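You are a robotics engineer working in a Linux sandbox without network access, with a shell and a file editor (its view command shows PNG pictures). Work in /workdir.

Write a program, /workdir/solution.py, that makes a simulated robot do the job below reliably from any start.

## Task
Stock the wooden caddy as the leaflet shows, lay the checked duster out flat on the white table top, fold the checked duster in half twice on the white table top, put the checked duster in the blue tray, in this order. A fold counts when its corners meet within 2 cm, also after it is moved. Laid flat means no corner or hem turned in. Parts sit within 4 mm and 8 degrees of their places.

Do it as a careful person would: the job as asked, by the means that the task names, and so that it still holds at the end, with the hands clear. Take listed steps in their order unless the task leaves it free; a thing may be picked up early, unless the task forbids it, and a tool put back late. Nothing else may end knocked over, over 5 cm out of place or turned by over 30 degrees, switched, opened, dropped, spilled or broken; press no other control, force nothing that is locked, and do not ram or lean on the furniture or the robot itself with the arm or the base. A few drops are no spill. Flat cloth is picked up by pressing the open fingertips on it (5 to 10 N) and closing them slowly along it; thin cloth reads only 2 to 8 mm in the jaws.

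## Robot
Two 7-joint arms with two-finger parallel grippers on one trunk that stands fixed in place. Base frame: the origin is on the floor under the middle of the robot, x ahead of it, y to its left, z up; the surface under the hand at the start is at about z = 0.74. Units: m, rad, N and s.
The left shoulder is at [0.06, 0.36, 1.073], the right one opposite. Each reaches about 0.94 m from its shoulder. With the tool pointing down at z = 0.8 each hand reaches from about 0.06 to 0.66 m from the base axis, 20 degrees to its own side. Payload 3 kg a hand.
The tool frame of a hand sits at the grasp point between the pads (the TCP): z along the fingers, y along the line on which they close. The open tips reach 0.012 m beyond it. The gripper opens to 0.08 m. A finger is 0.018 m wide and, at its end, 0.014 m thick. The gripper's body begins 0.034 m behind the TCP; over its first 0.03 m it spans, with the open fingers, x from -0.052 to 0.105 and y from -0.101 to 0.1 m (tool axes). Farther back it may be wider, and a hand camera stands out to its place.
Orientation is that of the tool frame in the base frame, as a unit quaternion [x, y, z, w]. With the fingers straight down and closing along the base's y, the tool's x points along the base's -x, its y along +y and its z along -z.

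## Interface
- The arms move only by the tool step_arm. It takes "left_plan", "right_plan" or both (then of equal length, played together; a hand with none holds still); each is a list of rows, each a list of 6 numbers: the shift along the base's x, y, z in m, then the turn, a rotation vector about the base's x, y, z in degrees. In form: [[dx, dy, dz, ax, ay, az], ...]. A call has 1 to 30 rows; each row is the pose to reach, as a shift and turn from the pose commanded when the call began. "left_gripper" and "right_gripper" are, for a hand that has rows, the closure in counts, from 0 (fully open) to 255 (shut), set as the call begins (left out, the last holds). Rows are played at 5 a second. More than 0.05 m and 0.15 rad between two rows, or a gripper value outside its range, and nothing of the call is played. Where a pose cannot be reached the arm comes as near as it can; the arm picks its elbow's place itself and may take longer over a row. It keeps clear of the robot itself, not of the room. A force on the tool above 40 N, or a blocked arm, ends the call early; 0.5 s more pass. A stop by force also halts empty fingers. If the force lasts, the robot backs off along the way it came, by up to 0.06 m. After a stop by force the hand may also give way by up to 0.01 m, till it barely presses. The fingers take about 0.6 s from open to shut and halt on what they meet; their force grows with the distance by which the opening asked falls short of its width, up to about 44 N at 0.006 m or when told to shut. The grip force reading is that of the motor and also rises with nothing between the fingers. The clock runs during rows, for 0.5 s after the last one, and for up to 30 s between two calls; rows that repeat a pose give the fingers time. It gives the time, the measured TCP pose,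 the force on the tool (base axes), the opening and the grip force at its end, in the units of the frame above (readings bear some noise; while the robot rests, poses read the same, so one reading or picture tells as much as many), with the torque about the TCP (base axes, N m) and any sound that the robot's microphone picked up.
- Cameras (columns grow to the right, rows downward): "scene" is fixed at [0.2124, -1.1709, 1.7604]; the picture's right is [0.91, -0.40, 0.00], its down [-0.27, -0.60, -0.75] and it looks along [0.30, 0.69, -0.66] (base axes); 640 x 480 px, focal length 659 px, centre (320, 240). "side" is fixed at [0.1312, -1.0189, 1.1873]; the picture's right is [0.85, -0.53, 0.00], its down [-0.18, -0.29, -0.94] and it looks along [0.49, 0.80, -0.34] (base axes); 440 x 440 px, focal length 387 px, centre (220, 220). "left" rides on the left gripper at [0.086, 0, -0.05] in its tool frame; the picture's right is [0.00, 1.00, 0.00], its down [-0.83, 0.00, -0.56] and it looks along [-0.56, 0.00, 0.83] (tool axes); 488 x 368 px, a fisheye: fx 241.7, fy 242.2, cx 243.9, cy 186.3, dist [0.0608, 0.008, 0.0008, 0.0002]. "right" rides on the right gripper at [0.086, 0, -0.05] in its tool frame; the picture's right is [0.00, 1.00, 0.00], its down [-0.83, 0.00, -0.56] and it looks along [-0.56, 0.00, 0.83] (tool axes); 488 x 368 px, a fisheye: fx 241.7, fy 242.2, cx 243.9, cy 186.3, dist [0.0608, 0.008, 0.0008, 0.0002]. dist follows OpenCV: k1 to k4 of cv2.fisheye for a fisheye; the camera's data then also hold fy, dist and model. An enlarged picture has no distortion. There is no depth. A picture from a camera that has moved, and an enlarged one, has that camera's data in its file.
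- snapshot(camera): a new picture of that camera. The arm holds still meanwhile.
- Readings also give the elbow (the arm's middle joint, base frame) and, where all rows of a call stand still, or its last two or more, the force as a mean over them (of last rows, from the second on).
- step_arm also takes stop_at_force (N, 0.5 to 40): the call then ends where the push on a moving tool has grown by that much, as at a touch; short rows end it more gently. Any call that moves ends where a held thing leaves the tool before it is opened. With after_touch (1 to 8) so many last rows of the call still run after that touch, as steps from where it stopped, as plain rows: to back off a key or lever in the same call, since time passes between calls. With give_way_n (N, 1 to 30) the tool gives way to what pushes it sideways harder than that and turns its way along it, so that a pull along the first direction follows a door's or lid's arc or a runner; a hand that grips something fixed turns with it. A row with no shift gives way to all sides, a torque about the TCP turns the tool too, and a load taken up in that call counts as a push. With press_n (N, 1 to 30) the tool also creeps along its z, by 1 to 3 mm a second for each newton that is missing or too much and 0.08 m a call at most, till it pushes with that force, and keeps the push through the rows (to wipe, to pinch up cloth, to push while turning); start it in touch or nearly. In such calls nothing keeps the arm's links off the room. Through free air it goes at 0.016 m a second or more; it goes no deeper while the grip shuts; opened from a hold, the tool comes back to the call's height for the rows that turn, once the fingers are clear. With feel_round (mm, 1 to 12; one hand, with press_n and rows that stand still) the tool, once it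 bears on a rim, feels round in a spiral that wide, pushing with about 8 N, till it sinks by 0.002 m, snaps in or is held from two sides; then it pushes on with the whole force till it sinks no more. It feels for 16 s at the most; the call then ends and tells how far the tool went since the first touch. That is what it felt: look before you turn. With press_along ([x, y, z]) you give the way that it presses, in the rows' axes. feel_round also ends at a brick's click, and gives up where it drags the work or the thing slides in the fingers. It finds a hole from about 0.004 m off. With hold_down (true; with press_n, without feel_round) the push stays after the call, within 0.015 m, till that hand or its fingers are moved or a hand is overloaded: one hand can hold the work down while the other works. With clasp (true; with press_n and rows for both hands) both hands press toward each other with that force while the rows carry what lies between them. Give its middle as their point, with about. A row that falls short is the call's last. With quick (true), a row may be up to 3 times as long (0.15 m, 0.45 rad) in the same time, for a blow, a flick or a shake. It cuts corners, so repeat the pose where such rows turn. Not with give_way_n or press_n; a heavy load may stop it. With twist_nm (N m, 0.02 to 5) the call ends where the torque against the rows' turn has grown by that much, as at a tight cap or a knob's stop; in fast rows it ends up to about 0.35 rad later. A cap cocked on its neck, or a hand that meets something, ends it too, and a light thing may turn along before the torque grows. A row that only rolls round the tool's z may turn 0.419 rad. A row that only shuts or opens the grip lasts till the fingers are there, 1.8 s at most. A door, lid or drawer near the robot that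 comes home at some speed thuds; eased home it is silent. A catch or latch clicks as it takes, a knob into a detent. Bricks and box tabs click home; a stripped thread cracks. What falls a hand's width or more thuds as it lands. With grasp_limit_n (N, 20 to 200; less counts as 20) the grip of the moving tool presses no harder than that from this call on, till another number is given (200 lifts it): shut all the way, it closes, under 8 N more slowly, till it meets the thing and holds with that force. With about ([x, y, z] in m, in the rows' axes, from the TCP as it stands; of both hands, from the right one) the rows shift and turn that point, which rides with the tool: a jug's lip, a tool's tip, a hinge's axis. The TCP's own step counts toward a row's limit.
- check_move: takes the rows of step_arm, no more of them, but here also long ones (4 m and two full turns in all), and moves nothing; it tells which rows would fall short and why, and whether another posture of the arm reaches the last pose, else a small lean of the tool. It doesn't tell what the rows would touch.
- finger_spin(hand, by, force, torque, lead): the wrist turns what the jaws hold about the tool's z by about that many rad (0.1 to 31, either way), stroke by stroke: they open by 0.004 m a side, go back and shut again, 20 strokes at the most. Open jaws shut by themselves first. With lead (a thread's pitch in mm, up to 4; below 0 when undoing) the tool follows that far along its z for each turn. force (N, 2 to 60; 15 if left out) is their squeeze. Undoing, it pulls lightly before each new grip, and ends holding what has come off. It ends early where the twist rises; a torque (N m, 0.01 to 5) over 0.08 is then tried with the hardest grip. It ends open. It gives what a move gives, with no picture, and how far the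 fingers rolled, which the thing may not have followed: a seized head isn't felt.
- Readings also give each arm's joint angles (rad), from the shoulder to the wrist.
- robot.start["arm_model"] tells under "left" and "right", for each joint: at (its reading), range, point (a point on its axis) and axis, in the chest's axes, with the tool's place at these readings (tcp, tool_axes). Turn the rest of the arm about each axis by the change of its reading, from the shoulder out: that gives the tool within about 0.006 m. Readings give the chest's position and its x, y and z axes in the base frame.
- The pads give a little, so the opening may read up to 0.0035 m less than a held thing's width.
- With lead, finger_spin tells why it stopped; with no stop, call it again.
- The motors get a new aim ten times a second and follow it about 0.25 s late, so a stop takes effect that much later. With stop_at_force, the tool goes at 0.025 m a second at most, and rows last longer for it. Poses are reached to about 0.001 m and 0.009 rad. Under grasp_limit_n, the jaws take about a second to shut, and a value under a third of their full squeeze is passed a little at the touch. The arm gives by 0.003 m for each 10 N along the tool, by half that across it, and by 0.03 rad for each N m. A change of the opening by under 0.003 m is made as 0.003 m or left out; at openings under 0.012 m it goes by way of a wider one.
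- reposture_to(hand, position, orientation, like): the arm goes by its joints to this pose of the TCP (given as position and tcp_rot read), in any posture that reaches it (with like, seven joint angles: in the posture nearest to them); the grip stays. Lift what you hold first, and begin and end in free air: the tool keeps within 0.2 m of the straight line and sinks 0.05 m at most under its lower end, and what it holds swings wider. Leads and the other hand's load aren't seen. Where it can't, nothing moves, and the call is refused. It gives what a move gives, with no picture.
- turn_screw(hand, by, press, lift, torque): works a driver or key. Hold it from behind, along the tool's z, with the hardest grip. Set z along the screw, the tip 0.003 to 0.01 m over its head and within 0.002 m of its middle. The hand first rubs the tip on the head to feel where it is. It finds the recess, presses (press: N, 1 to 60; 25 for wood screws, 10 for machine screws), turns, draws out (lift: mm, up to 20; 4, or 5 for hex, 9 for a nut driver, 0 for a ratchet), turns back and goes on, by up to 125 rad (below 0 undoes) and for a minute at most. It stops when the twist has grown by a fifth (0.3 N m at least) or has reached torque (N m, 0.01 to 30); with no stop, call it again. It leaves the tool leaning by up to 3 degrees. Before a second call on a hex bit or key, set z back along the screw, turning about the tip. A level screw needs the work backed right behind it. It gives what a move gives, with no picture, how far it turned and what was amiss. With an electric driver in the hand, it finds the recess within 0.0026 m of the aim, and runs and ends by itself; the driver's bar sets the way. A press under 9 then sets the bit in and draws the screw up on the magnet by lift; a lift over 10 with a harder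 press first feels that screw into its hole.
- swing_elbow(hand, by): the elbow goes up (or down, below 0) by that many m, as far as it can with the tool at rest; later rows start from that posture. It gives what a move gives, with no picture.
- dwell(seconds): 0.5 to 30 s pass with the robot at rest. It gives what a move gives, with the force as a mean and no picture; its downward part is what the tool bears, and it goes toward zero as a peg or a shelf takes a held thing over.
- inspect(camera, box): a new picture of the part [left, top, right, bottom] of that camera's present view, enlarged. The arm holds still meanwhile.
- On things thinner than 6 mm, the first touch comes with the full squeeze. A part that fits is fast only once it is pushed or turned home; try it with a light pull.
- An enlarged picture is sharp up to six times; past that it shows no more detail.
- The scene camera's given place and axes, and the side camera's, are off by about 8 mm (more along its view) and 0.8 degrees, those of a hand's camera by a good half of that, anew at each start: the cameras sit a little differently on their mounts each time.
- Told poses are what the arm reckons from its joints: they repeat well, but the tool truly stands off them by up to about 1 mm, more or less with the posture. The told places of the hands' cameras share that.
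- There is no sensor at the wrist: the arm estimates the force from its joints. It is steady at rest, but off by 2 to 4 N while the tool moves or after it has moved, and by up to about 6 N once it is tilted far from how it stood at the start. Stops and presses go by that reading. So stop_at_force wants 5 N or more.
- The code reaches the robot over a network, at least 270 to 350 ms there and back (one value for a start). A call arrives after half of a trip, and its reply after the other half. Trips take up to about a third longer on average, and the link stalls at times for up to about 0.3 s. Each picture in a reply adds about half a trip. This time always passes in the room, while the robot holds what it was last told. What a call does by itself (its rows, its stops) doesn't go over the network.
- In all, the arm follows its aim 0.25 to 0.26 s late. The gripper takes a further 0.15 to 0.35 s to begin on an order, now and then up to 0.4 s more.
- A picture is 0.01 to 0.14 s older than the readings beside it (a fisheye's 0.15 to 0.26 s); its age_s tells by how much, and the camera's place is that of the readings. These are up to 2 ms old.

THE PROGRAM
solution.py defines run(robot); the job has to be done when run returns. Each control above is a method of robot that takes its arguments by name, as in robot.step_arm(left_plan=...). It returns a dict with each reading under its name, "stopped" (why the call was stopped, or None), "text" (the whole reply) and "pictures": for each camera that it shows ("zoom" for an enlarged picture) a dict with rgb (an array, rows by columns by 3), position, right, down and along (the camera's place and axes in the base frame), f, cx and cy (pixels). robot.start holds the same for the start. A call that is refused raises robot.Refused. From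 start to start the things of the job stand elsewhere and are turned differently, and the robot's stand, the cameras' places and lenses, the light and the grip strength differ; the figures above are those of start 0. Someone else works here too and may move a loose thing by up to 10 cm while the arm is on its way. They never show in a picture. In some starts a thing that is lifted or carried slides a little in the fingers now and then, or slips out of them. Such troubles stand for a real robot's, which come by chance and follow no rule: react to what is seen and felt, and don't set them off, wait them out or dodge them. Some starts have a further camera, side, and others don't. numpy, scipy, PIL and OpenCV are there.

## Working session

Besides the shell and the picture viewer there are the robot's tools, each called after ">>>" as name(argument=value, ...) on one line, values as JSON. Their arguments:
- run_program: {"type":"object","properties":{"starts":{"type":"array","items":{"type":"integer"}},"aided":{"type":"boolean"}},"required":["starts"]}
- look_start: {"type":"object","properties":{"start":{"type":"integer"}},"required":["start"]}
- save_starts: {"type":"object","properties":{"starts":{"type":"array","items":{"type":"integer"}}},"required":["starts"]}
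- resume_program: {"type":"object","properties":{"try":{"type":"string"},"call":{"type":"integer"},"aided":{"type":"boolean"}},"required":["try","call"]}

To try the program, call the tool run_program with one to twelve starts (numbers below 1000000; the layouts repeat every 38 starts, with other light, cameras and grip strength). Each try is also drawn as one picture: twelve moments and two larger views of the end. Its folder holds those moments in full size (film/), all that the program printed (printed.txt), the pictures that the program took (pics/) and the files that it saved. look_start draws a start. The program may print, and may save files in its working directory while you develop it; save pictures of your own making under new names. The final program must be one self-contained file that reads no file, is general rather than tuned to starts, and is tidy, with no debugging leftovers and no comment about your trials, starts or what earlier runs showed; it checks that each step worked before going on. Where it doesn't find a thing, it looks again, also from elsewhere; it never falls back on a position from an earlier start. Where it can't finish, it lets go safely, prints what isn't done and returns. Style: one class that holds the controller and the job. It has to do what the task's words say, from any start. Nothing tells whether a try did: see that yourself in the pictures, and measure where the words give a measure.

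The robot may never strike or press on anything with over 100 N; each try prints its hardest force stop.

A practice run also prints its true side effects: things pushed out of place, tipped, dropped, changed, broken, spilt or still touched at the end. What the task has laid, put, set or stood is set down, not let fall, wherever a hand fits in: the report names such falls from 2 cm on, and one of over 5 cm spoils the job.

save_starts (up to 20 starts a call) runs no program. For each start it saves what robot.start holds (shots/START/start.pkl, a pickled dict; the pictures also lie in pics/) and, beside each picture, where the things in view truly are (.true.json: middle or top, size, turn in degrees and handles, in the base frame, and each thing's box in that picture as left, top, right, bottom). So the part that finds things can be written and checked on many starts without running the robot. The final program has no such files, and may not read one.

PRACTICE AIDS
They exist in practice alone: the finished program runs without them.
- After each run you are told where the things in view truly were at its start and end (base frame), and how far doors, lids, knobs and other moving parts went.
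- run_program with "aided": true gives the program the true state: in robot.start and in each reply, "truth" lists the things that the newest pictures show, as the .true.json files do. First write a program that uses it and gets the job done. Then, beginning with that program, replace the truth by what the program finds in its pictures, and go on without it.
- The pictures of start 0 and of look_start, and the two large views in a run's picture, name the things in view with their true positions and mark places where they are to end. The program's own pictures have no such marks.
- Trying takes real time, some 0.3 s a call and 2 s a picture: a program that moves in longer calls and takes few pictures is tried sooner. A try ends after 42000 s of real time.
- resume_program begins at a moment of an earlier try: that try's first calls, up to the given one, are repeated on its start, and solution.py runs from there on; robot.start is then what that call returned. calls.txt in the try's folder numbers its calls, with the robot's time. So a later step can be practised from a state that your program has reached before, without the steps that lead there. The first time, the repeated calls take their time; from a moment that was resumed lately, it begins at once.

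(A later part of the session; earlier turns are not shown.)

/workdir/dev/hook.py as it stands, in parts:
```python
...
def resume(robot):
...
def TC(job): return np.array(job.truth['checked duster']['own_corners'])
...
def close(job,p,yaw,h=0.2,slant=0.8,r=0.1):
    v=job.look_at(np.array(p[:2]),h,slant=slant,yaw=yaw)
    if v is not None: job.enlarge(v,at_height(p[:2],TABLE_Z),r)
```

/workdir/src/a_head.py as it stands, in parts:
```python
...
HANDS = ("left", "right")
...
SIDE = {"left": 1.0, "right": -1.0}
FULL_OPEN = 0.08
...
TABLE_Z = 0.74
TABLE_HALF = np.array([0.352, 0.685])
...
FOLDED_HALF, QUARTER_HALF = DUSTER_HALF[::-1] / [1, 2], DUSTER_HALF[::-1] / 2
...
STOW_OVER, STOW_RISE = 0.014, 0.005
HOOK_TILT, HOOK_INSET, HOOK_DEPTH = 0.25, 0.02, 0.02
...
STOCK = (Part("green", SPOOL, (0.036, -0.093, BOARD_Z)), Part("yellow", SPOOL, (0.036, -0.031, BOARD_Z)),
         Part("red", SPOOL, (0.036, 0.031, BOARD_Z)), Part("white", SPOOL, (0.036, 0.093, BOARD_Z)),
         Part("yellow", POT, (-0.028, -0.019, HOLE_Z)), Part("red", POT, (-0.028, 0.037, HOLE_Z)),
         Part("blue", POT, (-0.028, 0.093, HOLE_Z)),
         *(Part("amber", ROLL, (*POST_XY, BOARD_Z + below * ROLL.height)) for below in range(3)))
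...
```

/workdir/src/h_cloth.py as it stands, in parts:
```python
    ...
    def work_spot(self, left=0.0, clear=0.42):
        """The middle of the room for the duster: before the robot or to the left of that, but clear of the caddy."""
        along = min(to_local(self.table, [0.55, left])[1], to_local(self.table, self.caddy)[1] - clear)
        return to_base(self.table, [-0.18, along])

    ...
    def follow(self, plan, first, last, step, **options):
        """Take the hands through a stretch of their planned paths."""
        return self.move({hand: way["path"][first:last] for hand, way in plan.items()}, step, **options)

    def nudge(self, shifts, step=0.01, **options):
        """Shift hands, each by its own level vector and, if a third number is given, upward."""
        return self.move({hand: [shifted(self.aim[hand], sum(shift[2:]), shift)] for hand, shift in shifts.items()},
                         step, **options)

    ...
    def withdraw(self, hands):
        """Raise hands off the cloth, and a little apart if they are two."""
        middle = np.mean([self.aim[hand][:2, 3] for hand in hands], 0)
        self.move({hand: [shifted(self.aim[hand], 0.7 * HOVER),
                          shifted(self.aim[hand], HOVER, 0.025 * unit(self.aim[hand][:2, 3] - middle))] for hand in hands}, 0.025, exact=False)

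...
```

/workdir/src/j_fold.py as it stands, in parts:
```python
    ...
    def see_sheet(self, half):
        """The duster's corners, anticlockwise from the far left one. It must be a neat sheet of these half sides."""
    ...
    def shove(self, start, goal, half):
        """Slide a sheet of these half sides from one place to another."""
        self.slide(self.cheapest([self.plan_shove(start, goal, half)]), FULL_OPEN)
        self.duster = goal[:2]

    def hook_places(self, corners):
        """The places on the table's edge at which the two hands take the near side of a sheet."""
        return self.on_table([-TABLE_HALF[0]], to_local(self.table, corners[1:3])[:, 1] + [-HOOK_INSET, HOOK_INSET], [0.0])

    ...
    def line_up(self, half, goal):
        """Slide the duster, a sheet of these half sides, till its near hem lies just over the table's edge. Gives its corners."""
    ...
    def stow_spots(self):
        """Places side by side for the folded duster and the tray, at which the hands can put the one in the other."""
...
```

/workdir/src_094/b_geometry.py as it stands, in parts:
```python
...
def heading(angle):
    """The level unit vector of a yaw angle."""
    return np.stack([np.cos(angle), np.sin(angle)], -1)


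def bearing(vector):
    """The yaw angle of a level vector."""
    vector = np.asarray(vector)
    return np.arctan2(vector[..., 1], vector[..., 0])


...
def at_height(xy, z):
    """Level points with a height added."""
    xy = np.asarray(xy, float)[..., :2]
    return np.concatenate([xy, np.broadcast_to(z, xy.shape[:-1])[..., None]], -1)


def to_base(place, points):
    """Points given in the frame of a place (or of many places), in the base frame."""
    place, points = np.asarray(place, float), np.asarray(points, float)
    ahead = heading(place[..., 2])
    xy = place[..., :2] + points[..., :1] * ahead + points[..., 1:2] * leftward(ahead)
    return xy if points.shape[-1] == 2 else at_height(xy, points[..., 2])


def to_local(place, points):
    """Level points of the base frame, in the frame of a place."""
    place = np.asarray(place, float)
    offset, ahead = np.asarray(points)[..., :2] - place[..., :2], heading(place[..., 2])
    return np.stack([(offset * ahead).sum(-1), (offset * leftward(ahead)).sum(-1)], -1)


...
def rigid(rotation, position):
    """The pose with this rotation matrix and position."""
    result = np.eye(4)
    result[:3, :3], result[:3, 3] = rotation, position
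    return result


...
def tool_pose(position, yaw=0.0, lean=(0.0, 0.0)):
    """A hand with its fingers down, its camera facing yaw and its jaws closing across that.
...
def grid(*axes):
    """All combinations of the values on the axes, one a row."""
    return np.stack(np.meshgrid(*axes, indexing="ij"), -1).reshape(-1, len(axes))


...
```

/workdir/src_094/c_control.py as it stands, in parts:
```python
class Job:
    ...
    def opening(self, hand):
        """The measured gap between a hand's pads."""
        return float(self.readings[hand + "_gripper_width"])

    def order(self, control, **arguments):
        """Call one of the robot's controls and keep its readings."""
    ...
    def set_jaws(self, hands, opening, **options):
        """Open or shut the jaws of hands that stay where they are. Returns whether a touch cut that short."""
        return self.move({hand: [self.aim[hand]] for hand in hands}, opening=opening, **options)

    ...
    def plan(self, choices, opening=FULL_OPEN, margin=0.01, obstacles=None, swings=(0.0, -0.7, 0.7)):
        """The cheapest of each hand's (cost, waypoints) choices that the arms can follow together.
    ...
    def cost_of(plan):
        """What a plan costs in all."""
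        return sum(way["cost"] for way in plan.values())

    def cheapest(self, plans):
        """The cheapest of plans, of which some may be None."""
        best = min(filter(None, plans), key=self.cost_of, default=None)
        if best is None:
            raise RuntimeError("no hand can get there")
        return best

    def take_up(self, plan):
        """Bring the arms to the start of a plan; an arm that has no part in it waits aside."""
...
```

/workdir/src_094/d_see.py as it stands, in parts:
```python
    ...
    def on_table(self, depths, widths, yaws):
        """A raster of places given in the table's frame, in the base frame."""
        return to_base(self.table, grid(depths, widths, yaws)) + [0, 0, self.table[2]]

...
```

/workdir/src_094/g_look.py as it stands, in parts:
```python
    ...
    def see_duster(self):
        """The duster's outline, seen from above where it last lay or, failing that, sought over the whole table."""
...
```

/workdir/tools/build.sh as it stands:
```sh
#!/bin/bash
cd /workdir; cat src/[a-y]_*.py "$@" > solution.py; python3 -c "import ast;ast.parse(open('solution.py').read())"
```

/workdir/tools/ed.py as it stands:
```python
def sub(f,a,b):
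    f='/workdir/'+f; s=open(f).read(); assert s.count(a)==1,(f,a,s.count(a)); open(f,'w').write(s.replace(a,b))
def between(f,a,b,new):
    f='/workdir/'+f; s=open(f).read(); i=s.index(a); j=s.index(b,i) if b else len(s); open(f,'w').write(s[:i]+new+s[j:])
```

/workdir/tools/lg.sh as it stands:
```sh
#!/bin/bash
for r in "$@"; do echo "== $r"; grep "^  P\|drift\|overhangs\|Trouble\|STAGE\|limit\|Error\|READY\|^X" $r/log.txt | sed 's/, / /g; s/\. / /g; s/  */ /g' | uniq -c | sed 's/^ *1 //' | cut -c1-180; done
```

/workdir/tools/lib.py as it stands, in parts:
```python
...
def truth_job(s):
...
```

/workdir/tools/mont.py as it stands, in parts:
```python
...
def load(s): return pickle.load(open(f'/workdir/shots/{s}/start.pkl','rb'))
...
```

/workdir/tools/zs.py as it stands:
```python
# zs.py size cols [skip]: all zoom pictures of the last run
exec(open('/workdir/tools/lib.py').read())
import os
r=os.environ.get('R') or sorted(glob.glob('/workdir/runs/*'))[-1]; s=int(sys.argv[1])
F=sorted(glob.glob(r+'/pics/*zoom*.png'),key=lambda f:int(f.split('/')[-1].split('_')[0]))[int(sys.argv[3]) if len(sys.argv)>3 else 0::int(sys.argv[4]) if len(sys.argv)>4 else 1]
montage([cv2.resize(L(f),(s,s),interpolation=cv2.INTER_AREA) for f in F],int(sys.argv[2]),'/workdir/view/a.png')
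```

View /workdir/view/a.png

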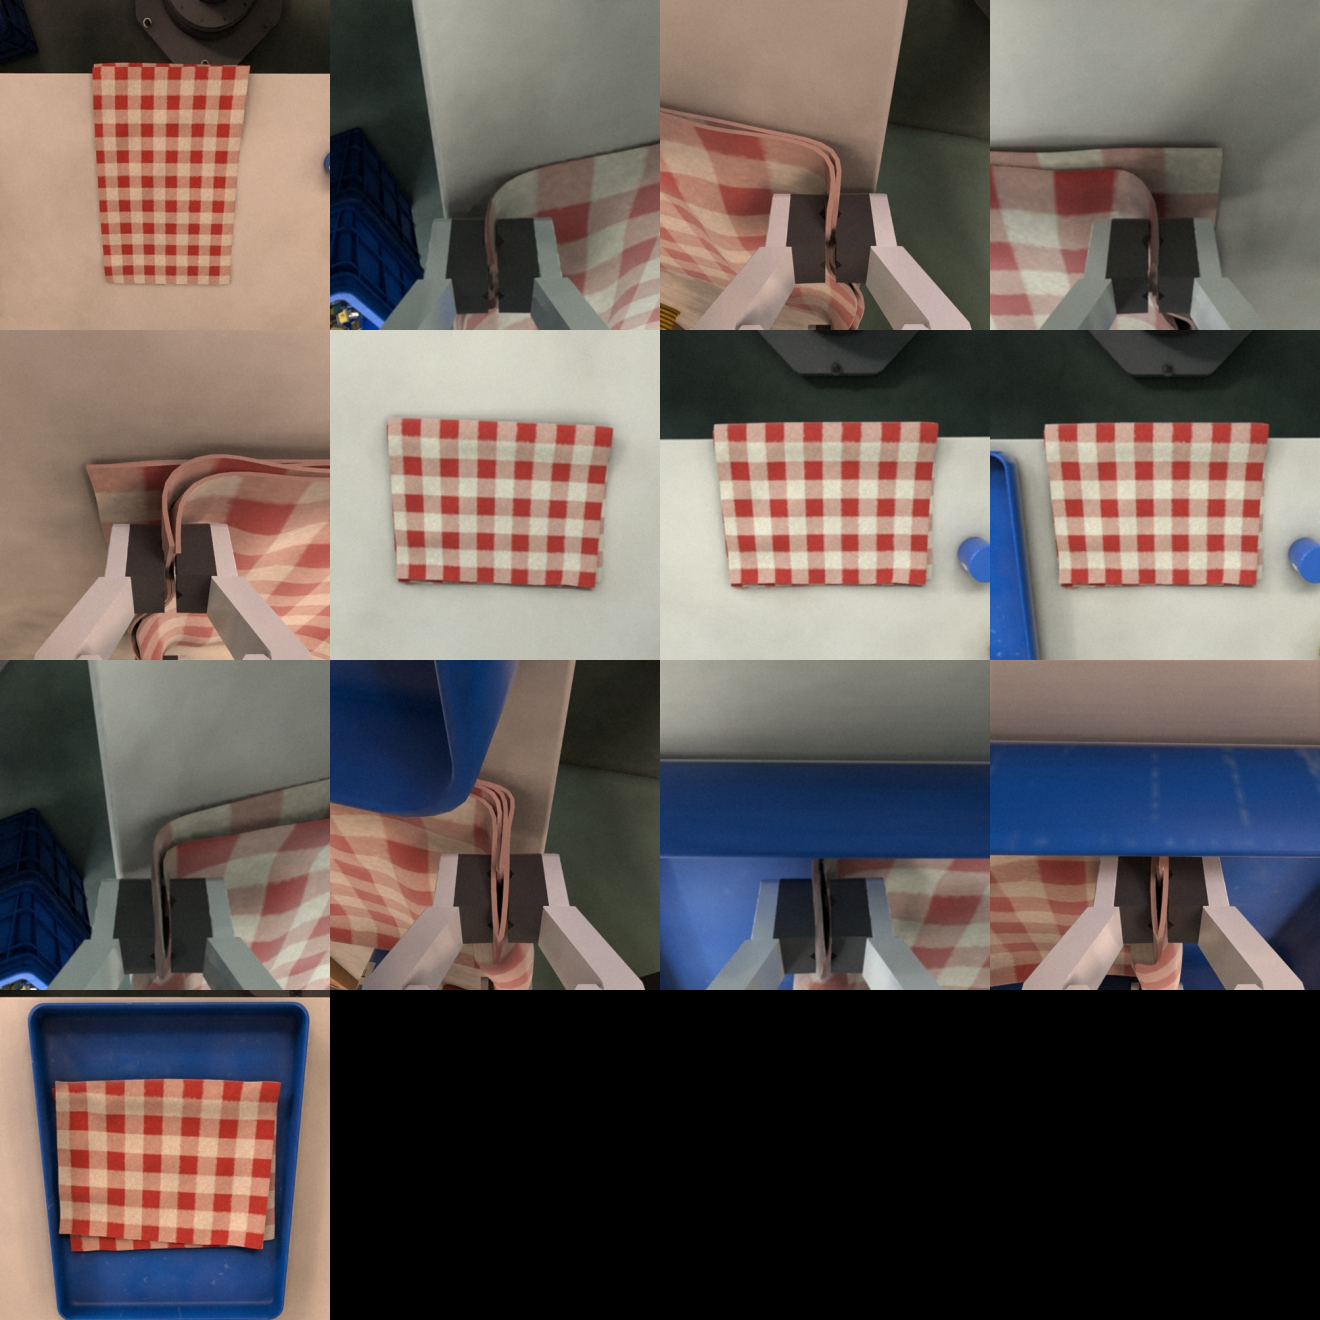

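```bash
cd /workdir/tools && cat > feas4.py <<'EOF'
from lib import *
import lib,sys
def one(s):
    j=truth_job(s); j.loose=[]; j.seated=list(STOCK); j.tray=j.on_table([-0.15],[-0.54],[0.0])[0]
    E=np.array([*to_base(j.table,[-TABLE_HALF[0],0]),j.table[2]]); out=['%2d edge %.2f yaw %.2f'%(s,-to_local(E,[0,0])[0],E[2])]
    mid=to_local(E,j.work_spot(clear=0.36))[1]
    for hw,off in ((0.137,0),(0.085,0),(0.085,0.12)):
      row=''
      for tilt in (0.4,0.6,0.8,1.0,1.2):
        ch={}
        for h in HANDS:
            ch[h]=[(abs(lean),[tool_pose(at_height(to_base(E,[d,mid+off+SIDE[h]*hw]),TABLE_Z+z),E[2]+yaw,t*heading(E[2])+lean*heading(E[2]+yaw)) for d,z,t in ((-0.03,0.07,tilt),(-0.03,0.0,tilt),(0.0,0.015,tilt),(0.1,0.15,0))]) for yaw,lean in grid([-np.pi/2,np.pi/2],[0,0.2,-0.2,0.4,-0.4])]
        p=j.plan(ch,0.05,0.0,swings=(0.0, -0.5, 0.5, -1.0, 1.0, -1.4, 1.4))
        row+='%4.1f'%j.cost_of(p) if p else '   -'
      out.append('|'+row)
    print(*out,flush=True)
for s in map(int,sys.argv[1:]): one(s)
EOF
(OMP_NUM_THREADS=1 python3 feas4.py 23 18 20 24 5 0 13 1 9 4 3 8 > /tmp/a.txt &) ; OMP_NUM_THREADS=1 python3 feas4.py 31 29 36 34 16 7 26 30 14 27 19 33; sleep 5; cat /tmp/a.txt; sed -n 76,84p ../src/b_geometry.py
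```

```text
31 edge 0.31 yaw -0.09 |   -   -   -   -   - |   -   -   -   -   - |   -   -   -   -   -
29 edge 0.32 yaw -0.07 |   -   -   -   -   - |   -   -   -   -   - |   -   -   -   -   -
36 edge 0.33 yaw 0.21 | 0.3   -   -   -   - | 0.6   -   -   -   - |   -   -   -   -   -
34 edge 0.35 yaw 0.23 | 0.4 0.5 1.1 1.1   - | 0.6   -   -   -   - |   -   -   -   -   -
16 edge 0.33 yaw -0.24 |   -   -   -   -   - |   -   -   -   -   - | 0.5 1.0   -   -   -
 7 edge 0.36 yaw -0.03 | 0.4 0.6 1.1   -   - | 0.5   -   -   -   - |   -   -   -   -   -
26 edge 0.34 yaw -0.12 | 0.2 0.9   -   -   - |   -   -   -   -   - | 0.5 0.5   -   -   -
30 edge 0.37 yaw -0.16 | 0.4 0.7   -   -   - |   -   -   -   -   - |   -   -   -   -   -
14 edge 0.37 yaw -0.23 | 0.4 0.6 1.2   -   - |   -   -   -   -   - | 0.6   -   -   -   -
27 edge 0.40 yaw 0.21 | 0.4 0.5 0.8 0.8 0.8 | 0.5   -   -   -   - | 0.4   -   -   -   -
19 edge 0.39 yaw 0.21 | 0.4 0.6 0.6   - 0.6 | 0.6 0.6   -   -   - | 0.5   -   -   -   -
33 edge 0.48 yaw 0.00 | 0.4 0.6 0.7 0.8 0.7 | 0.8   -   -   -   - | 0.3   -   -   -   -
23 edge 0.30 yaw -0.12 |   -   -   -   -   - |   -   -   -   -   - |   -   -   -   -   -
18 edge 0.32 yaw 0.07 | 0.7   -   -   -   - | 0.9   -   -   -   - |   -   -   -   -   -
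20 edge 0.31 yaw 0.05 |   -   -   -   -   - |   -   -   -   -   - |   -   -   -   -   -
24 edge 0.33 yaw -0.19 |   -   -   -   -   - |   -   -   -   -   - | 0.5   -   -   -   -
 5 edge 0.35 yaw 0.12 | 0.3 0.7 1.3   -   - |   -   -   -   -   - |   -   -   -   -   -
 0 edge 0.37 yaw 0.03 | 0.3 0.5 0.8   -   - | 0.5 1.1   -   -   - |   -   -   -   -   -
13 edge 0.38 yaw 0.23 | 0.4 0.4 0.8 0.8 1.0 | 0.6   -   -   -   - |   -   -   -   -   -
 1 edge 0.39 yaw -0.17 | 0.3 0.5 0.5 0.8 0.9 |   -   -   -   -   - | 0.6   -   -   -   -
 9 edge 0.37 yaw -0.17 | 0.3 0.5 0.7 0.8 1.4 | 0.7   -   -   -   - | 0.5 0.6   -   -   -
 4 edge 0.41 yaw 0.03 | 0.3 0.5 0.7 0.7 0.7 | 0.6   -   -   -   - |   -   -   -   -   -
 3 edge 0.44 yaw 0.07 | 0.4 0.5 0.8 0.6 0.7 | 0.5   -   -   -   - | 0.4   -   -   -   -
 8 edge 0.48 yaw -0.05 | 0.1 0.6 0.6 0.8 0.7 | 0.3   -   -   -   - | 0.3   -   -   -   -
def tool_pose(position, yaw=0.0, lean=(0.0, 0.0)):
    """A hand with its fingers down, its camera facing yaw and its jaws closing across that.

    lean is a level vector: the fingers point that way, tilted by its length.
    """
    tilt = Rotation.from_rotvec([lean[1], -lean[0], 0.0]) * Rotation.from_rotvec([0.0, 0.0, yaw])
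    return rigid(tilt.as_matrix() @ np.diag([-1.0, 1.0, -1.0]), position)
```

```bash
cd /workdir && cat tools/states.py; python3 tools/states.py runs/097_start148:dust04; python3 -c "
import pickle; print(pickle.load(open('runs/097_start148/dust04.pkl','rb'))['call'])"; grep -n "DUSTER 4" -B1 runs/097_start148/log.txt | cut -c1-80; sed -n '160,163p' runs/097_start148/calls.txt; head -3 runs/097_start148/calls.txt; tail -1 runs/097_start148/calls.txt
cat > dev/g2.py <<'EOF'
def lipt(job,place,yaw,lean,row):
    x,z,w,t=row[0]/1000,row[1]/1000,row[2]/1000,(row[3] if len(row)>3 else HOOK_TILT)
    P=tool_pose([0,0,0],place[2]+yaw,t*heading(place[2])+lean*heading(place[2]+yaw)); up=P[:3,1]*np.sign(P[:2,1]@heading(place[2]))
    return rigid(P[:3,:3],at_height(to_base(place,[x,0]),TABLE_Z+z)-0.012*P[:3,2]+w/2*up)
def rel(job,tag):
    job.order('inspect',camera='scene',box=[200,100,560,400]) if tag in('hang',) else None
    F=np.array([*to_base(job.table,[-TABLE_HALF[0],0]),job.table[2]]); D=TC(job); X=np.c_[to_local(F,D),D[:,2]-TABLE_Z]*1000
    if not hasattr(job,'lay'): job.lay=np.argsort(X[:,2])
    X=X[job.lay]; print('X',tag,'B1 x%d'%X[0,0],np.round(X[1:]-X[0]).astype(int).tolist(),'w %.1f %.1f'%tuple(1000*job.opening(h) for h in HANDS))
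def trial(job,goal,name,track,over,pics=()):
    C=job.line_up(QUARTER_HALF,to_base(goal,[STOW_OVER-over,0,goal[2]])); print('X ==',name,over); rel(job,'start'); ch={}
    for h,p in zip(HANDS,job.hook_places(C)):
        ch[h]=[(2*abs(l),[lipt(job,p,y,l,r) for r in [(track[0][0],50,80),*track,(35,45,0,0),(90,122,0,0),(110,192,0,0),(170,157,0,0),(60,47,0,0),(10,16,0,0)]]) for y,l in grid([-np.pi/2,np.pi/2],[0,.2,-.2,.4,-.4])]
    plan=job.cheapest([job.plan(ch,FULL_OPEN,0.0,swings=(0.0,-0.5,0.5,-1.0,1.0,-1.4,1.4))]); job.take_up(plan); job.follow(plan,0,2,0.015,opening=0.08)
    for k,r in enumerate(track[1:],2):
        job.follow(plan,k,k+1,0.004,opening=r[2]/1000,grasp_limit_n=200)
        if k-len(track)-1 in pics or k==len(track): job.order('inspect',camera='right',box=[124,90,364,330]); job.keep(job.readings['pictures']['zoom']['rgb'],name+str(r))
    rel(job,'shut'); n=len(track)+1
    job.follow(plan,n,n+3,0.015); job.follow(plan,n+3,None,0.015); job.order('inspect',camera='right',box=[124,90,364,330]); rel(job,'laid')
    job.set_jaws(plan,0.06); job.nudge(dict.fromkeys(plan,-0.02*heading(goal[2]))); job.withdraw(plan)
def keeper(job):
    job.kept=0
    def keep(im,t):
        im=cv2.resize(np.ascontiguousarray(im[::-1,::-1,::-1]),(400,400),interpolation=cv2.INTER_AREA); cv2.putText(im,t,(3,20),0,0.7,(255,0,255),2); cv2.imwrite('k%03d.jpg'%job.kept,im); job.kept+=1
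    job.keep=keep
EOF
cat > dev/g3.py <<'EOF'
def run(robot):
    job=resume(robot); job.loose=[p for p in job.loose if p.spot[1]<0.25]; job.draw=0; keeper(job)
    pre=[(-32,-10,80),(-11,-10,80),(-1,-5,80),(-1,8.5,80)]; P=(-5,-4,-3,-2)
    try:
        goal,_=job.stow_spots()
        trial(job,goal,'A',pre+[(6,16,60),(12,20,40),(17,22,20),(22,22,0)],0.014,P)
        trial(job,goal,'B',pre+[(3,9,60),(8,9,40),(18,9,20),(32,9,0)],0.014,P)
        trial(job,goal,'C',[(-38,-10,80),(-17,-10,80),(-1,-5,80),(-1,4,80),(1,4,60),(3,4,40),(8,4,20),(20,4,0)],0.021,P)
        trial(job,goal,'O',pre+[(3,9.5,60),(6,10,40),(9,11,20),(12,11.4,0)],0.014,P)
        job.see_duster(); rel(job,'end')
    except Exception: traceback.print_exc(file=sys.stdout)
EOF
cat > tools/ks.py <<'EOF'
import sys,glob,cv2,os,numpy as np
r=os.environ.get('R') or sorted(glob.glob('/workdir/runs/*'))[-1]; s,c=int(sys.argv[1]),int(sys.argv[2])
I=[cv2.resize(cv2.imread(f),(s,s),interpolation=cv2.INTER_AREA) for f in sorted(glob.glob(r+'/k*.jpg'))]; I+=[I[0]*0]*(-len(I)%c)
cv2.imwrite('/workdir/view/a.png',np.vstack([np.hstack(I[i:i+c]) for i in range(0,len(I),c)]))
EOF
tools/build.sh dev/hook.py dev/states.py dev/g2.py dev/g3.py
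```

```text
# usage: states.py runs/xxx[:pklname][@call] ...  -> dev/states.py
import re,base64
exec(open('/workdir/tools/lib.py').read())
S={}
for a in sys.argv[1:]:
    a,_,n=a.partition('@'); a,_,name=a.partition(':'); log=open(a+'/log.txt').read()
    d=pickle.load(open(a+'/%s.pkl'%(name or 'state'),'rb'))
    if 'call' in d: n,d=d['call'],d['state']
    if name=='stocked': n=re.findall(r'STAGE stocked (\d+)',log)[0]
    if n: log=log[:log.find('\n#%d '%(int(n)+1))]; print(a,'call',n)
    key=sum((eval((re.findall(' %s n\\d+ p(\\[.*?\\])'%h,log) or ['[0,0,0]'])[-1]) for h in 'lr'),[])
    S[tuple(key)]=d
open('/workdir/dev/states.py','w').write('STATES=%r\n'%base64.b64encode(pickle.dumps(S)))
runs/097_start148 call 57
57
80-#57 501.1/327 insp left  
81:  DUSTER 4 [[0.516, -0.015], [0.513, -0.022], [0.507, -0.023], [0.51, -0.014]
160 380.4 s snapshot
161 381.0 s inspect
162 382.8 s reposture_to
163 383.1 s snapshot
1 1.8 s reposture_to
2 4.7 s reposture_to
3 7.8 s reposture_to
255 579.1 s inspect
```

```bash
cd /workdir && sed -n '216,220p' runs/097_start148/calls.txt
```

```text
216 501.1 s reposture_to
217 501.4 s snapshot
218 502.0 s inspect
219 505.5 s reposture_to
220 508.3 s reposture_to
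```

>>> resume_program(try="097_start148", call=218, aided=true)

```text
start 148: the program ran to its end; ended at 609 s after 63 calls; force stops 0; side effects: none; picture: runs/098_start148/film.png
truly, at the start (base frame, m): wooden caddy middle [0.583, 0.498, 0.78], turned -84.0 degrees; white sleeving spool middle [0.422, 0.678, 0.762], turned 2.0 degrees; red sleeving spool middle [0.338, 0.408, 0.762], turned 130.0 degrees; yellow sleeving spool middle [0.523, 0.294, 0.762], turned 134.0 degrees; green sleeving spool middle [0.435, 0.422, 0.762], turned 30.0 degrees; blue terminal pot middle [0.426, 0.219, 0.764], turned 130.0 degrees; red terminal pot middle [0.356, 0.329, 0.764], turned -94.0 degrees; yellow terminal pot middle [0.346, 0.612, 0.764], turned -7.0 degrees; amber tape roll middle [0.302, 0.492, 0.749], turned 161.0 degrees; amber tape roll middle [0.388, 0.544, 0.749], turned -90.0 degrees; amber tape roll middle [0.619, 0.704, 0.749], turned -160.0 degrees; checked duster middle [0.631, 0.011, 0.766], its own corners [[0.51, 0.058, 0.741], [0.594, 0.01, 0.741], [0.739, -0.057, 0.741], [0.566, -0.049, 0.743]], 21% lying open; white table top top [0.691, 0.121, 0.74], turned -77.0 degrees; tray top [0.722, -0.334, 0.744], turned -72.0 degrees
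truly, at the end (base frame, m): wooden caddy middle [0.583, 0.498, 0.78], turned -84.0 degrees; white sleeving spool middle [0.422, 0.678, 0.762], turned 2.0 degrees; red sleeving spool middle [0.338, 0.408, 0.762], turned 130.0 degrees; yellow sleeving spool middle [0.523, 0.294, 0.762], turned 134.0 degrees; green sleeving spool middle [0.435, 0.422, 0.762], turned 30.0 degrees; blue terminal pot middle [0.426, 0.219, 0.764], turned 130.0 degrees; red terminal pot middle [0.356, 0.329, 0.764], turned -94.0 degrees; yellow terminal pot middle [0.346, 0.612, 0.764], turned -7.0 degrees; amber tape roll middle [0.302, 0.492, 0.749], turned 161.0 degrees; amber tape roll middle [0.388, 0.544, 0.749], turned -90.0 degrees; amber tape roll middle [0.619, 0.704, 0.749], turned -160.0 degrees; checked duster middle [0.407, 0.056, 0.743], its own corners [[0.512, -0.016, 0.742], [0.512, -0.015, 0.745], [0.491, -0.035, 0.756], [0.499, -0.015, 0.741]], 27% lying open; white table top top [0.691, 0.121, 0.74], turned -77.0 degrees; tray top [0.659, -0.437, 0.744], turned -78.0 degrees
```

```bash
cd /workdir && tools/lg.sh runs/098*; python3 tools/ks.py 270 5
```

```text
== runs/098_start148
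 overhangs [11.5061 11.2295]
X == A 0.014
X start B1 x144 [[6 -2 1] [1 -8 5] [-5 -8 15]] w 80.0 30.2
X shut B1 x146 [[6 -1 1] [1 -7 5] [-8 -11 15]] w 5.2 8.8
X laid B1 x131 [[15 0 0] [15 -1 4] [-6 -11 16]] w 3.6 8.7
 overhangs [15.2222 20.4269]
 overhangs [11.8296 11.7701]
X == B 0.014
X start B1 x139 [[16 -1 0] [16 -2 4] [-5 -12 17]] w 80.0 59.8
X shut B1 x155 [[16 1 0] [15 -1 3] [-13 -17 15]] w 4.0 5.1
X laid B1 x132 [[11 -4 1] [12 -3 4] [-13 -18 14]] w 3.8 3.7
 raise RuntimeError("its corners are not where they belong")
RuntimeError: its corners are not where they belong
```

View /workdir/view/a.png

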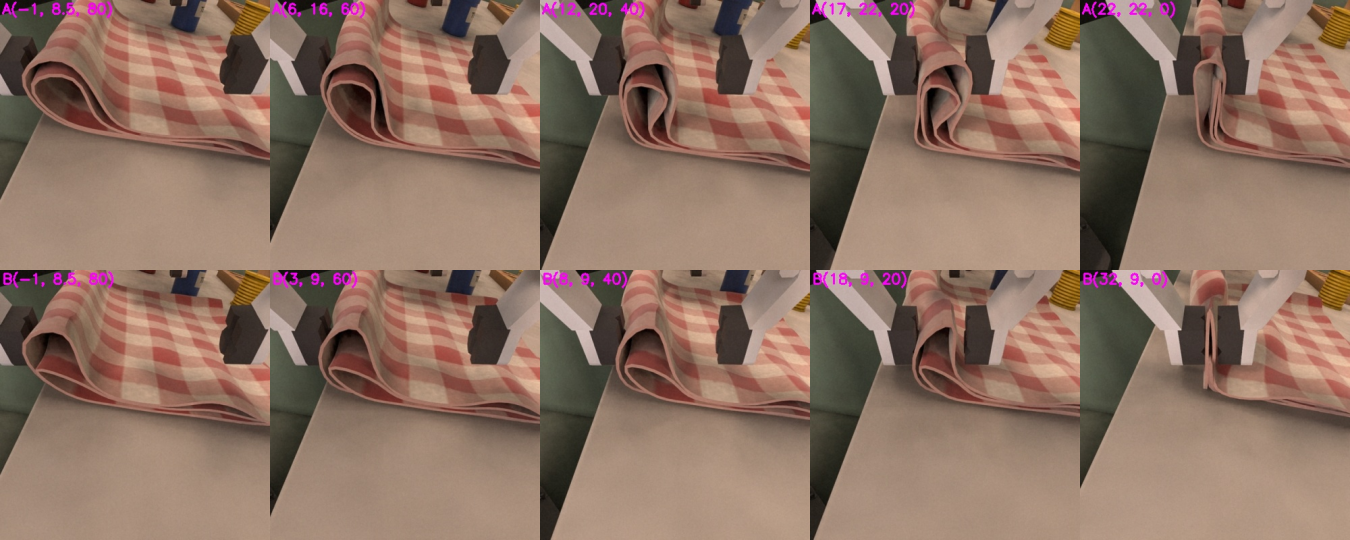

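```bash
cd /workdir && cat > dev/g3.py <<'EOF'
def run(robot):
    job=resume(robot); job.loose=[p for p in job.loose if p.spot[1]<0.25]; job.draw=0; keeper(job)
    pre=[(-32,-11,80),(-9,-11,80),(-1,-6,80),(-1,6,80)]; P=(-5,-3,-2)
    try:
        goal,_=job.stow_spots(); C=job.see_sheet(QUARTER_HALF)
        job.shove(np.array([*C.mean(0),bearing(C[0]-C[1])]),goal+[0,0,np.pi],QUARTER_HALF)
        for k in range(2): trial(job,goal,'O',pre+[(3,7,60),(6,7.5,40),(9,8,20),(12,9,0)],0.0115,P)
        for k in range(2): trial(job,goal,'A',pre+[(5,10,60),(9,11,40),(13,11,20),(18,11,0)],0.0115,P)
        job.see_duster(); rel(job,'end')
    except Exception: traceback.print_exc(file=sys.stdout)
EOF
python3 - <<'EOF'
exec(open('/workdir/tools/ed.py').read())
sub('dev/g2.py',"rel(job,'laid')","rel(job,'laid'); job.keep(job.readings['pictures']['zoom']['rgb'],'laid')")
sub('dev/g2.py',"job.set_jaws(plan,0.06); job.nudge(dict.fromkeys(plan,-0.02*heading(goal[2])))","job.set_jaws(plan,0.03); job.nudge(dict.fromkeys(plan,-0.035*heading(goal[2])))")
sub('dev/g2.py',"(10,16,0,0)","(10,13,0,0)")
EOF
tools/build.sh dev/hook.py dev/states.py dev/g2.py dev/g3.py
```

```text
(no output)
```

>>> resume_program(try="097_start148", call=218, aided=true)

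```text
start 148: the program ran to its end; ended at 781 s after 154 calls; force stops 0; side effects: none; picture: runs/099_start148/film.png
truly, at the start (base frame, m): wooden caddy middle [0.583, 0.498, 0.78], turned -84.0 degrees; white sleeving spool middle [0.422, 0.678, 0.762], turned 2.0 degrees; red sleeving spool middle [0.338, 0.408, 0.762], turned 130.0 degrees; yellow sleeving spool middle [0.523, 0.294, 0.762], turned 134.0 degrees; green sleeving spool middle [0.435, 0.422, 0.762], turned 30.0 degrees; blue terminal pot middle [0.426, 0.219, 0.764], turned 130.0 degrees; red terminal pot middle [0.356, 0.329, 0.764], turned -94.0 degrees; yellow terminal pot middle [0.346, 0.612, 0.764], turned -7.0 degrees; amber tape roll middle [0.302, 0.492, 0.749], turned 161.0 degrees; amber tape roll middle [0.388, 0.544, 0.749], turned -90.0 degrees; amber tape roll middle [0.619, 0.704, 0.749], turned -160.0 degrees; checked duster middle [0.631, 0.011, 0.766], its own corners [[0.51, 0.058, 0.741], [0.594, 0.01, 0.741], [0.739, -0.057, 0.741], [0.566, -0.049, 0.743]], 21% lying open; white table top top [0.691, 0.121, 0.74], turned -77.0 degrees; tray top [0.722, -0.334, 0.744], turned -72.0 degrees
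truly, at the end (base frame, m): wooden caddy middle [0.583, 0.498, 0.78], turned -84.0 degrees; white sleeving spool middle [0.422, 0.678, 0.762], turned 2.0 degrees; red sleeving spool middle [0.338, 0.408, 0.762], turned 130.0 degrees; yellow sleeving spool middle [0.523, 0.294, 0.762], turned 134.0 degrees; green sleeving spool middle [0.435, 0.422, 0.762], turned 30.0 degrees; blue terminal pot middle [0.426, 0.219, 0.764], turned 130.0 degrees; red terminal pot middle [0.356, 0.329, 0.764], turned -94.0 degrees; yellow terminal pot middle [0.346, 0.612, 0.764], turned -7.0 degrees; amber tape roll middle [0.302, 0.492, 0.749], turned 161.0 degrees; amber tape roll middle [0.388, 0.544, 0.749], turned -90.0 degrees; amber tape roll middle [0.619, 0.704, 0.749], turned -160.0 degrees; checked duster middle [0.409, 0.067, 0.744], its own corners [[0.311, 0.135, 0.741], [0.31, 0.143, 0.745], [0.316, 0.144, 0.759], [0.316, 0.138, 0.739]], 26% lying open; white table top top [0.691, 0.121, 0.74], turned -77.0 degrees; tray top [0.659, -0.437, 0.744], turned -78.0 degrees
```

```bash
cd /workdir && tools/lg.sh runs/099*; python3 tools/ks.py 250 5
```

```text
== runs/099_start148
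 overhangs [12.4745 16.1408]
 overhangs [10.9621 12.5542]
X == O 0.0115
X start B1 x-12 [[6 -2 0] [4 5 7] [12 6 17]] w 80.0 30.2
X shut B1 x8 [[1 -1 -8] [0 5 2] [1 6 2]] w 4.7 5.3
X laid B1 x9 [[-1 -1 -8] [0 5 2] [2 7 1]] w 4.4 4.7
 overhangs [12.4232 19.3116]
 overhangs [11.6062 12.2936]
X == O 0.0115
X start B1 x-12 [[4 -1 -2] [1 6 5] [6 7 13]] w 80.0 30.4
X shut B1 x6 [[2 0 -9] [0 6 2] [2 7 2]] w 5.1 4.8
X laid B1 x9 [[-1 0 -10] [0 6 0] [2 8 1]] w 4.5 4.6
 overhangs [18.27 18.7537]
 overhangs [10.8411 10.9584]
X == A 0.0115
X start B1 x-11 [[5 0 -1] [2 7 4] [7 6 17]] w 80.0 30.4
X shut B1 x12 [[2 1 -9] [0 5 2] [2 7 3]] w 4.6 4.3
X laid B1 x8 [[0 1 -10] [1 6 1] [3 8 2]] w 4.4 4.2
 overhangs [19.6012 14.5201]
 overhangs [11.3349 10.6443]
X == A 0.0115
X start B1 x-11 [[6 1 -1] [1 7 4] [7 7 16]] w 79.9 30.1
X shut B1 x13 [[1 2 -8] [0 6 4] [1 7 5]] w 4.5 3.2
X laid B1 x8 [[-1 2 -8] [1 7 4] [2 8 5]] w 4.2 3.1
X end B1 x-17 [[6 2 -2] [1 8 4] [7 8 18]] w 30.2 30.1
```

View /workdir/view/a.png

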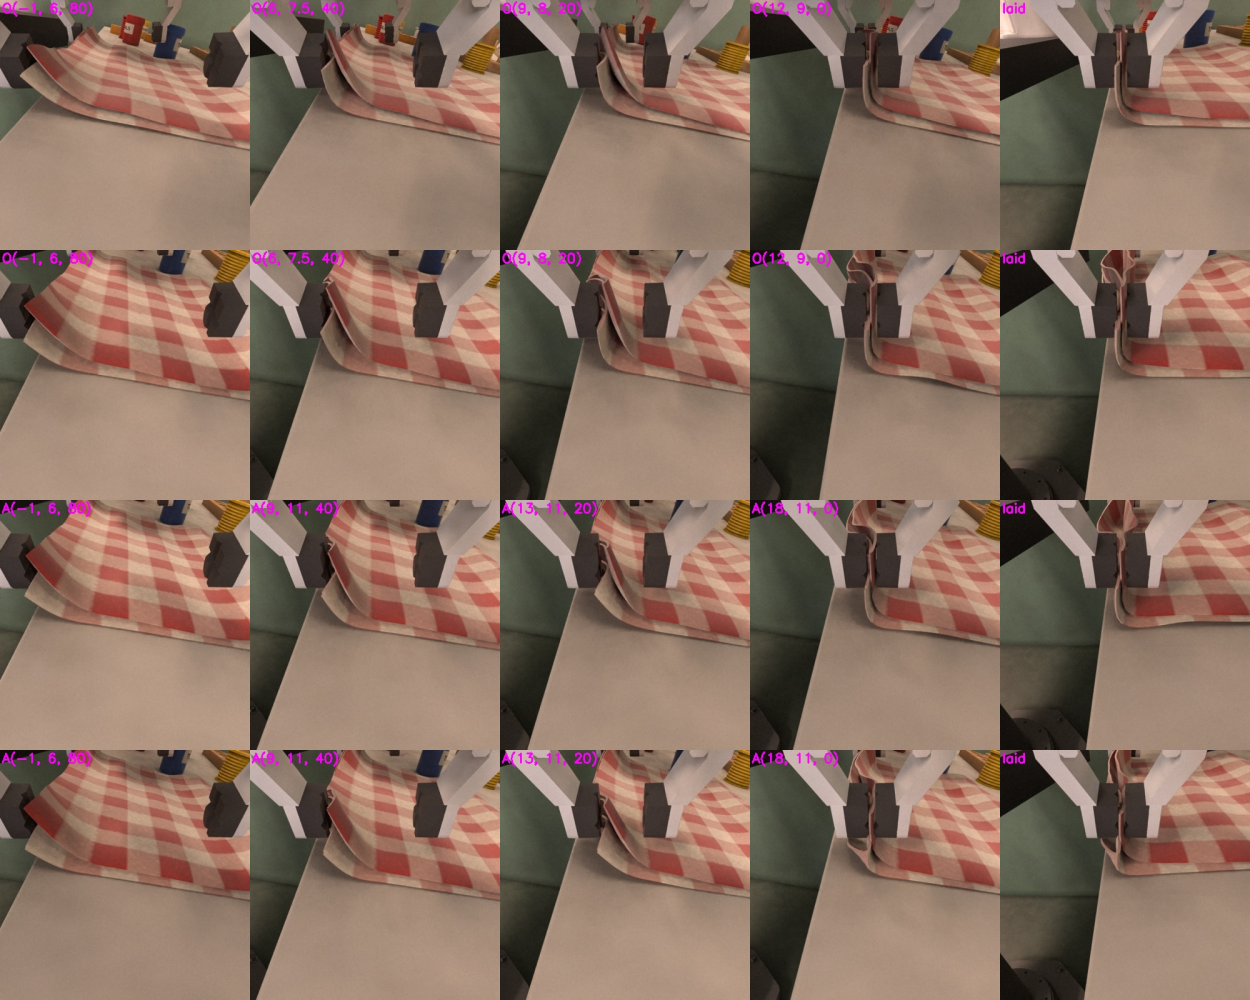

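```bash
cd /workdir && python3 - <<'EOF'
import glob,pickle,numpy as np
for d in sorted(glob.glob('runs/094*'))+['runs/082_start148','runs/093_start148']:
    out=[];last=None
    for f in sorted(glob.glob(d+'/dust*.pkl'))[:24]:
        t=pickle.load(open(f,'rb'))['truth']
        if not t: continue
        D=np.array(t['own_corners']); o=t['lies_open']
        if o>0.95:
            a,b=D[1]-D[0],D[2]-D[1]; up='+' if a[0]*b[1]-a[1]*b[0]>0 else '-'
            s=up+' '.join('%d'%round((z-.74)*1000) for z in D[:,2])
            if s!=last: out.append(f[-6:-4]+':'+s)
            last=s
    if out: print(d[5:],' | '.join(out))
EOF
cat > dev/g4.py <<'EOF'
def run(robot):
    job=resume(robot); job.order('snapshot',camera='scene'); c=TC(job).mean(0)
    for yaw in (-1.3,2.0,0.3): close(job,c,yaw,0.14,1.0,0.07)
EOF
python3 tools/states.py runs/099_start148; tools/build.sh dev/hook.py dev/states.py dev/g4.py; tail -1 runs/099*/calls.txt
```

```text
094_start160 06:+1 1 1 1 | 08:+1 1 1 -1 | 09:+1 1 0 -1
094_start168 10:+1 1 1 1 | 11:+1 1 1 2 | 13:+1 0 1 2
094_start175 20:-6 1 1 1 | 23:-6 9 1 2
094_start178 10:+10 8 3 1 | 12:+13 6 1 1 | 14:+13 2 1 1 | 16:+12 3 1 1 | 20:+13 7 2 1 | 22:+12 4 1 1 | 24:+12 3 1 1
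094_start180 06:+1 7 1 1 | 08:+-1 6 1 1
094_start181 08:+1 9 1 1 | 11:-1 1 7 10
094_start183 08:+3 1 1 1 | 11:+3 1 0 1
094_start185 06:-1 1 6 2 | 09:-1 1 6 4
094_start189 05:-9 1 2 8 | 07:-9 1 1 8
082_start148 06:-1 1 10 9 | 18:-1 1 5 19 | 20:-1 1 4 18
093_start148 01:-1 1 10 9 | 02:--1 1 10 9 | 03:-0 1 10 9
372 780.3 s inspectTraceback (most recent call last):
  File "/workdir/tools/states.py", line 7, in <module>
    d=pickle.load(open(a+'/%s.pkl'%(name or 'state'),'rb'))
                  ~~~~^^^^^^^^^^^^^^^^^^^^^^^^^^^^^^^^^^^^
FileNotFoundError: [Errno 2] No such file or directory: 'runs/099_start148/state.pkl'
```

```bash
cd /workdir && ls runs/099*/dust* | tail -1; python3 tools/states.py runs/099_start148:$(ls runs/099*/dust* | tail -1 | xargs basename | cut -d. -f1); tools/build.sh dev/hook.py dev/states.py dev/g4.py
```

```text
runs/099_start148/dust10.pkl
runs/099_start148 call 154
```

>>> resume_program(try="099_start148", call=372, aided=true)

```text
start 148: the program ran to its end; ended at 803 s after 12 calls; force stops 0; side effects: none; picture: runs/100_start148/film.png
truly, at the start (base frame, m): wooden caddy middle [0.583, 0.498, 0.78], turned -84.0 degrees; white sleeving spool middle [0.422, 0.678, 0.762], turned 2.0 degrees; red sleeving spool middle [0.338, 0.408, 0.762], turned 130.0 degrees; yellow sleeving spool middle [0.523, 0.294, 0.762], turned 134.0 degrees; green sleeving spool middle [0.435, 0.422, 0.762], turned 30.0 degrees; blue terminal pot middle [0.426, 0.219, 0.764], turned 130.0 degrees; red terminal pot middle [0.356, 0.329, 0.764], turned -94.0 degrees; yellow terminal pot middle [0.346, 0.612, 0.764], turned -7.0 degrees; amber tape roll middle [0.302, 0.492, 0.749], turned 161.0 degrees; amber tape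 roll middle [0.388, 0.544, 0.749], turned -90.0 degrees; amber tape roll middle [0.619, 0.704, 0.749], turned -160.0 degrees; checked duster middle [0.631, 0.011, 0.766], its own corners [[0.51, 0.058, 0.741], [0.594, 0.01, 0.741], [0.739, -0.057, 0.741], [0.566, -0.049, 0.743]], 21% lying open; white table top top [0.691, 0.121, 0.74], turned -77.0 degrees; tray top [0.722, -0.334, 0.744], turned -72.0 degrees
truly, at the end (base frame, m): wooden caddy middle [0.583, 0.498, 0.78], turned -84.0 degrees; white sleeving spool middle [0.422, 0.678, 0.762], turned 2.0 degrees; red sleeving spool middle [0.338, 0.408, 0.762], turned 130.0 degrees; yellow sleeving spool middle [0.523, 0.294, 0.762], turned 134.0 degrees; green sleeving spool middle [0.435, 0.422, 0.762], turned 30.0 degrees; blue terminal pot middle [0.426, 0.219, 0.764], turned 130.0 degrees; red terminal pot middle [0.356, 0.329, 0.764], turned -94.0 degrees; yellow terminal pot middle [0.346, 0.612, 0.764], turned -7.0 degrees; amber tape roll middle [0.302, 0.492, 0.749], turned 161.0 degrees; amber tape roll middle [0.388, 0.544, 0.749], turned -90.0 degrees; amber tape roll middle [0.619, 0.704, 0.749], turned -160.0 degrees; checked duster middle [0.409, 0.067, 0.744], its own corners [[0.311, 0.135, 0.741], [0.31, 0.143, 0.745], [0.316, 0.144, 0.759], [0.316, 0.138, 0.739]], 26% lying open; white table top top [0.691, 0.121, 0.74], turned -77.0 degrees; tray top [0.659, -0.437, 0.744], turned -78.0 degrees
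```

```bash
cd /workdir && python3 tools/zs.py 450 3
```

```text
(no output)
```

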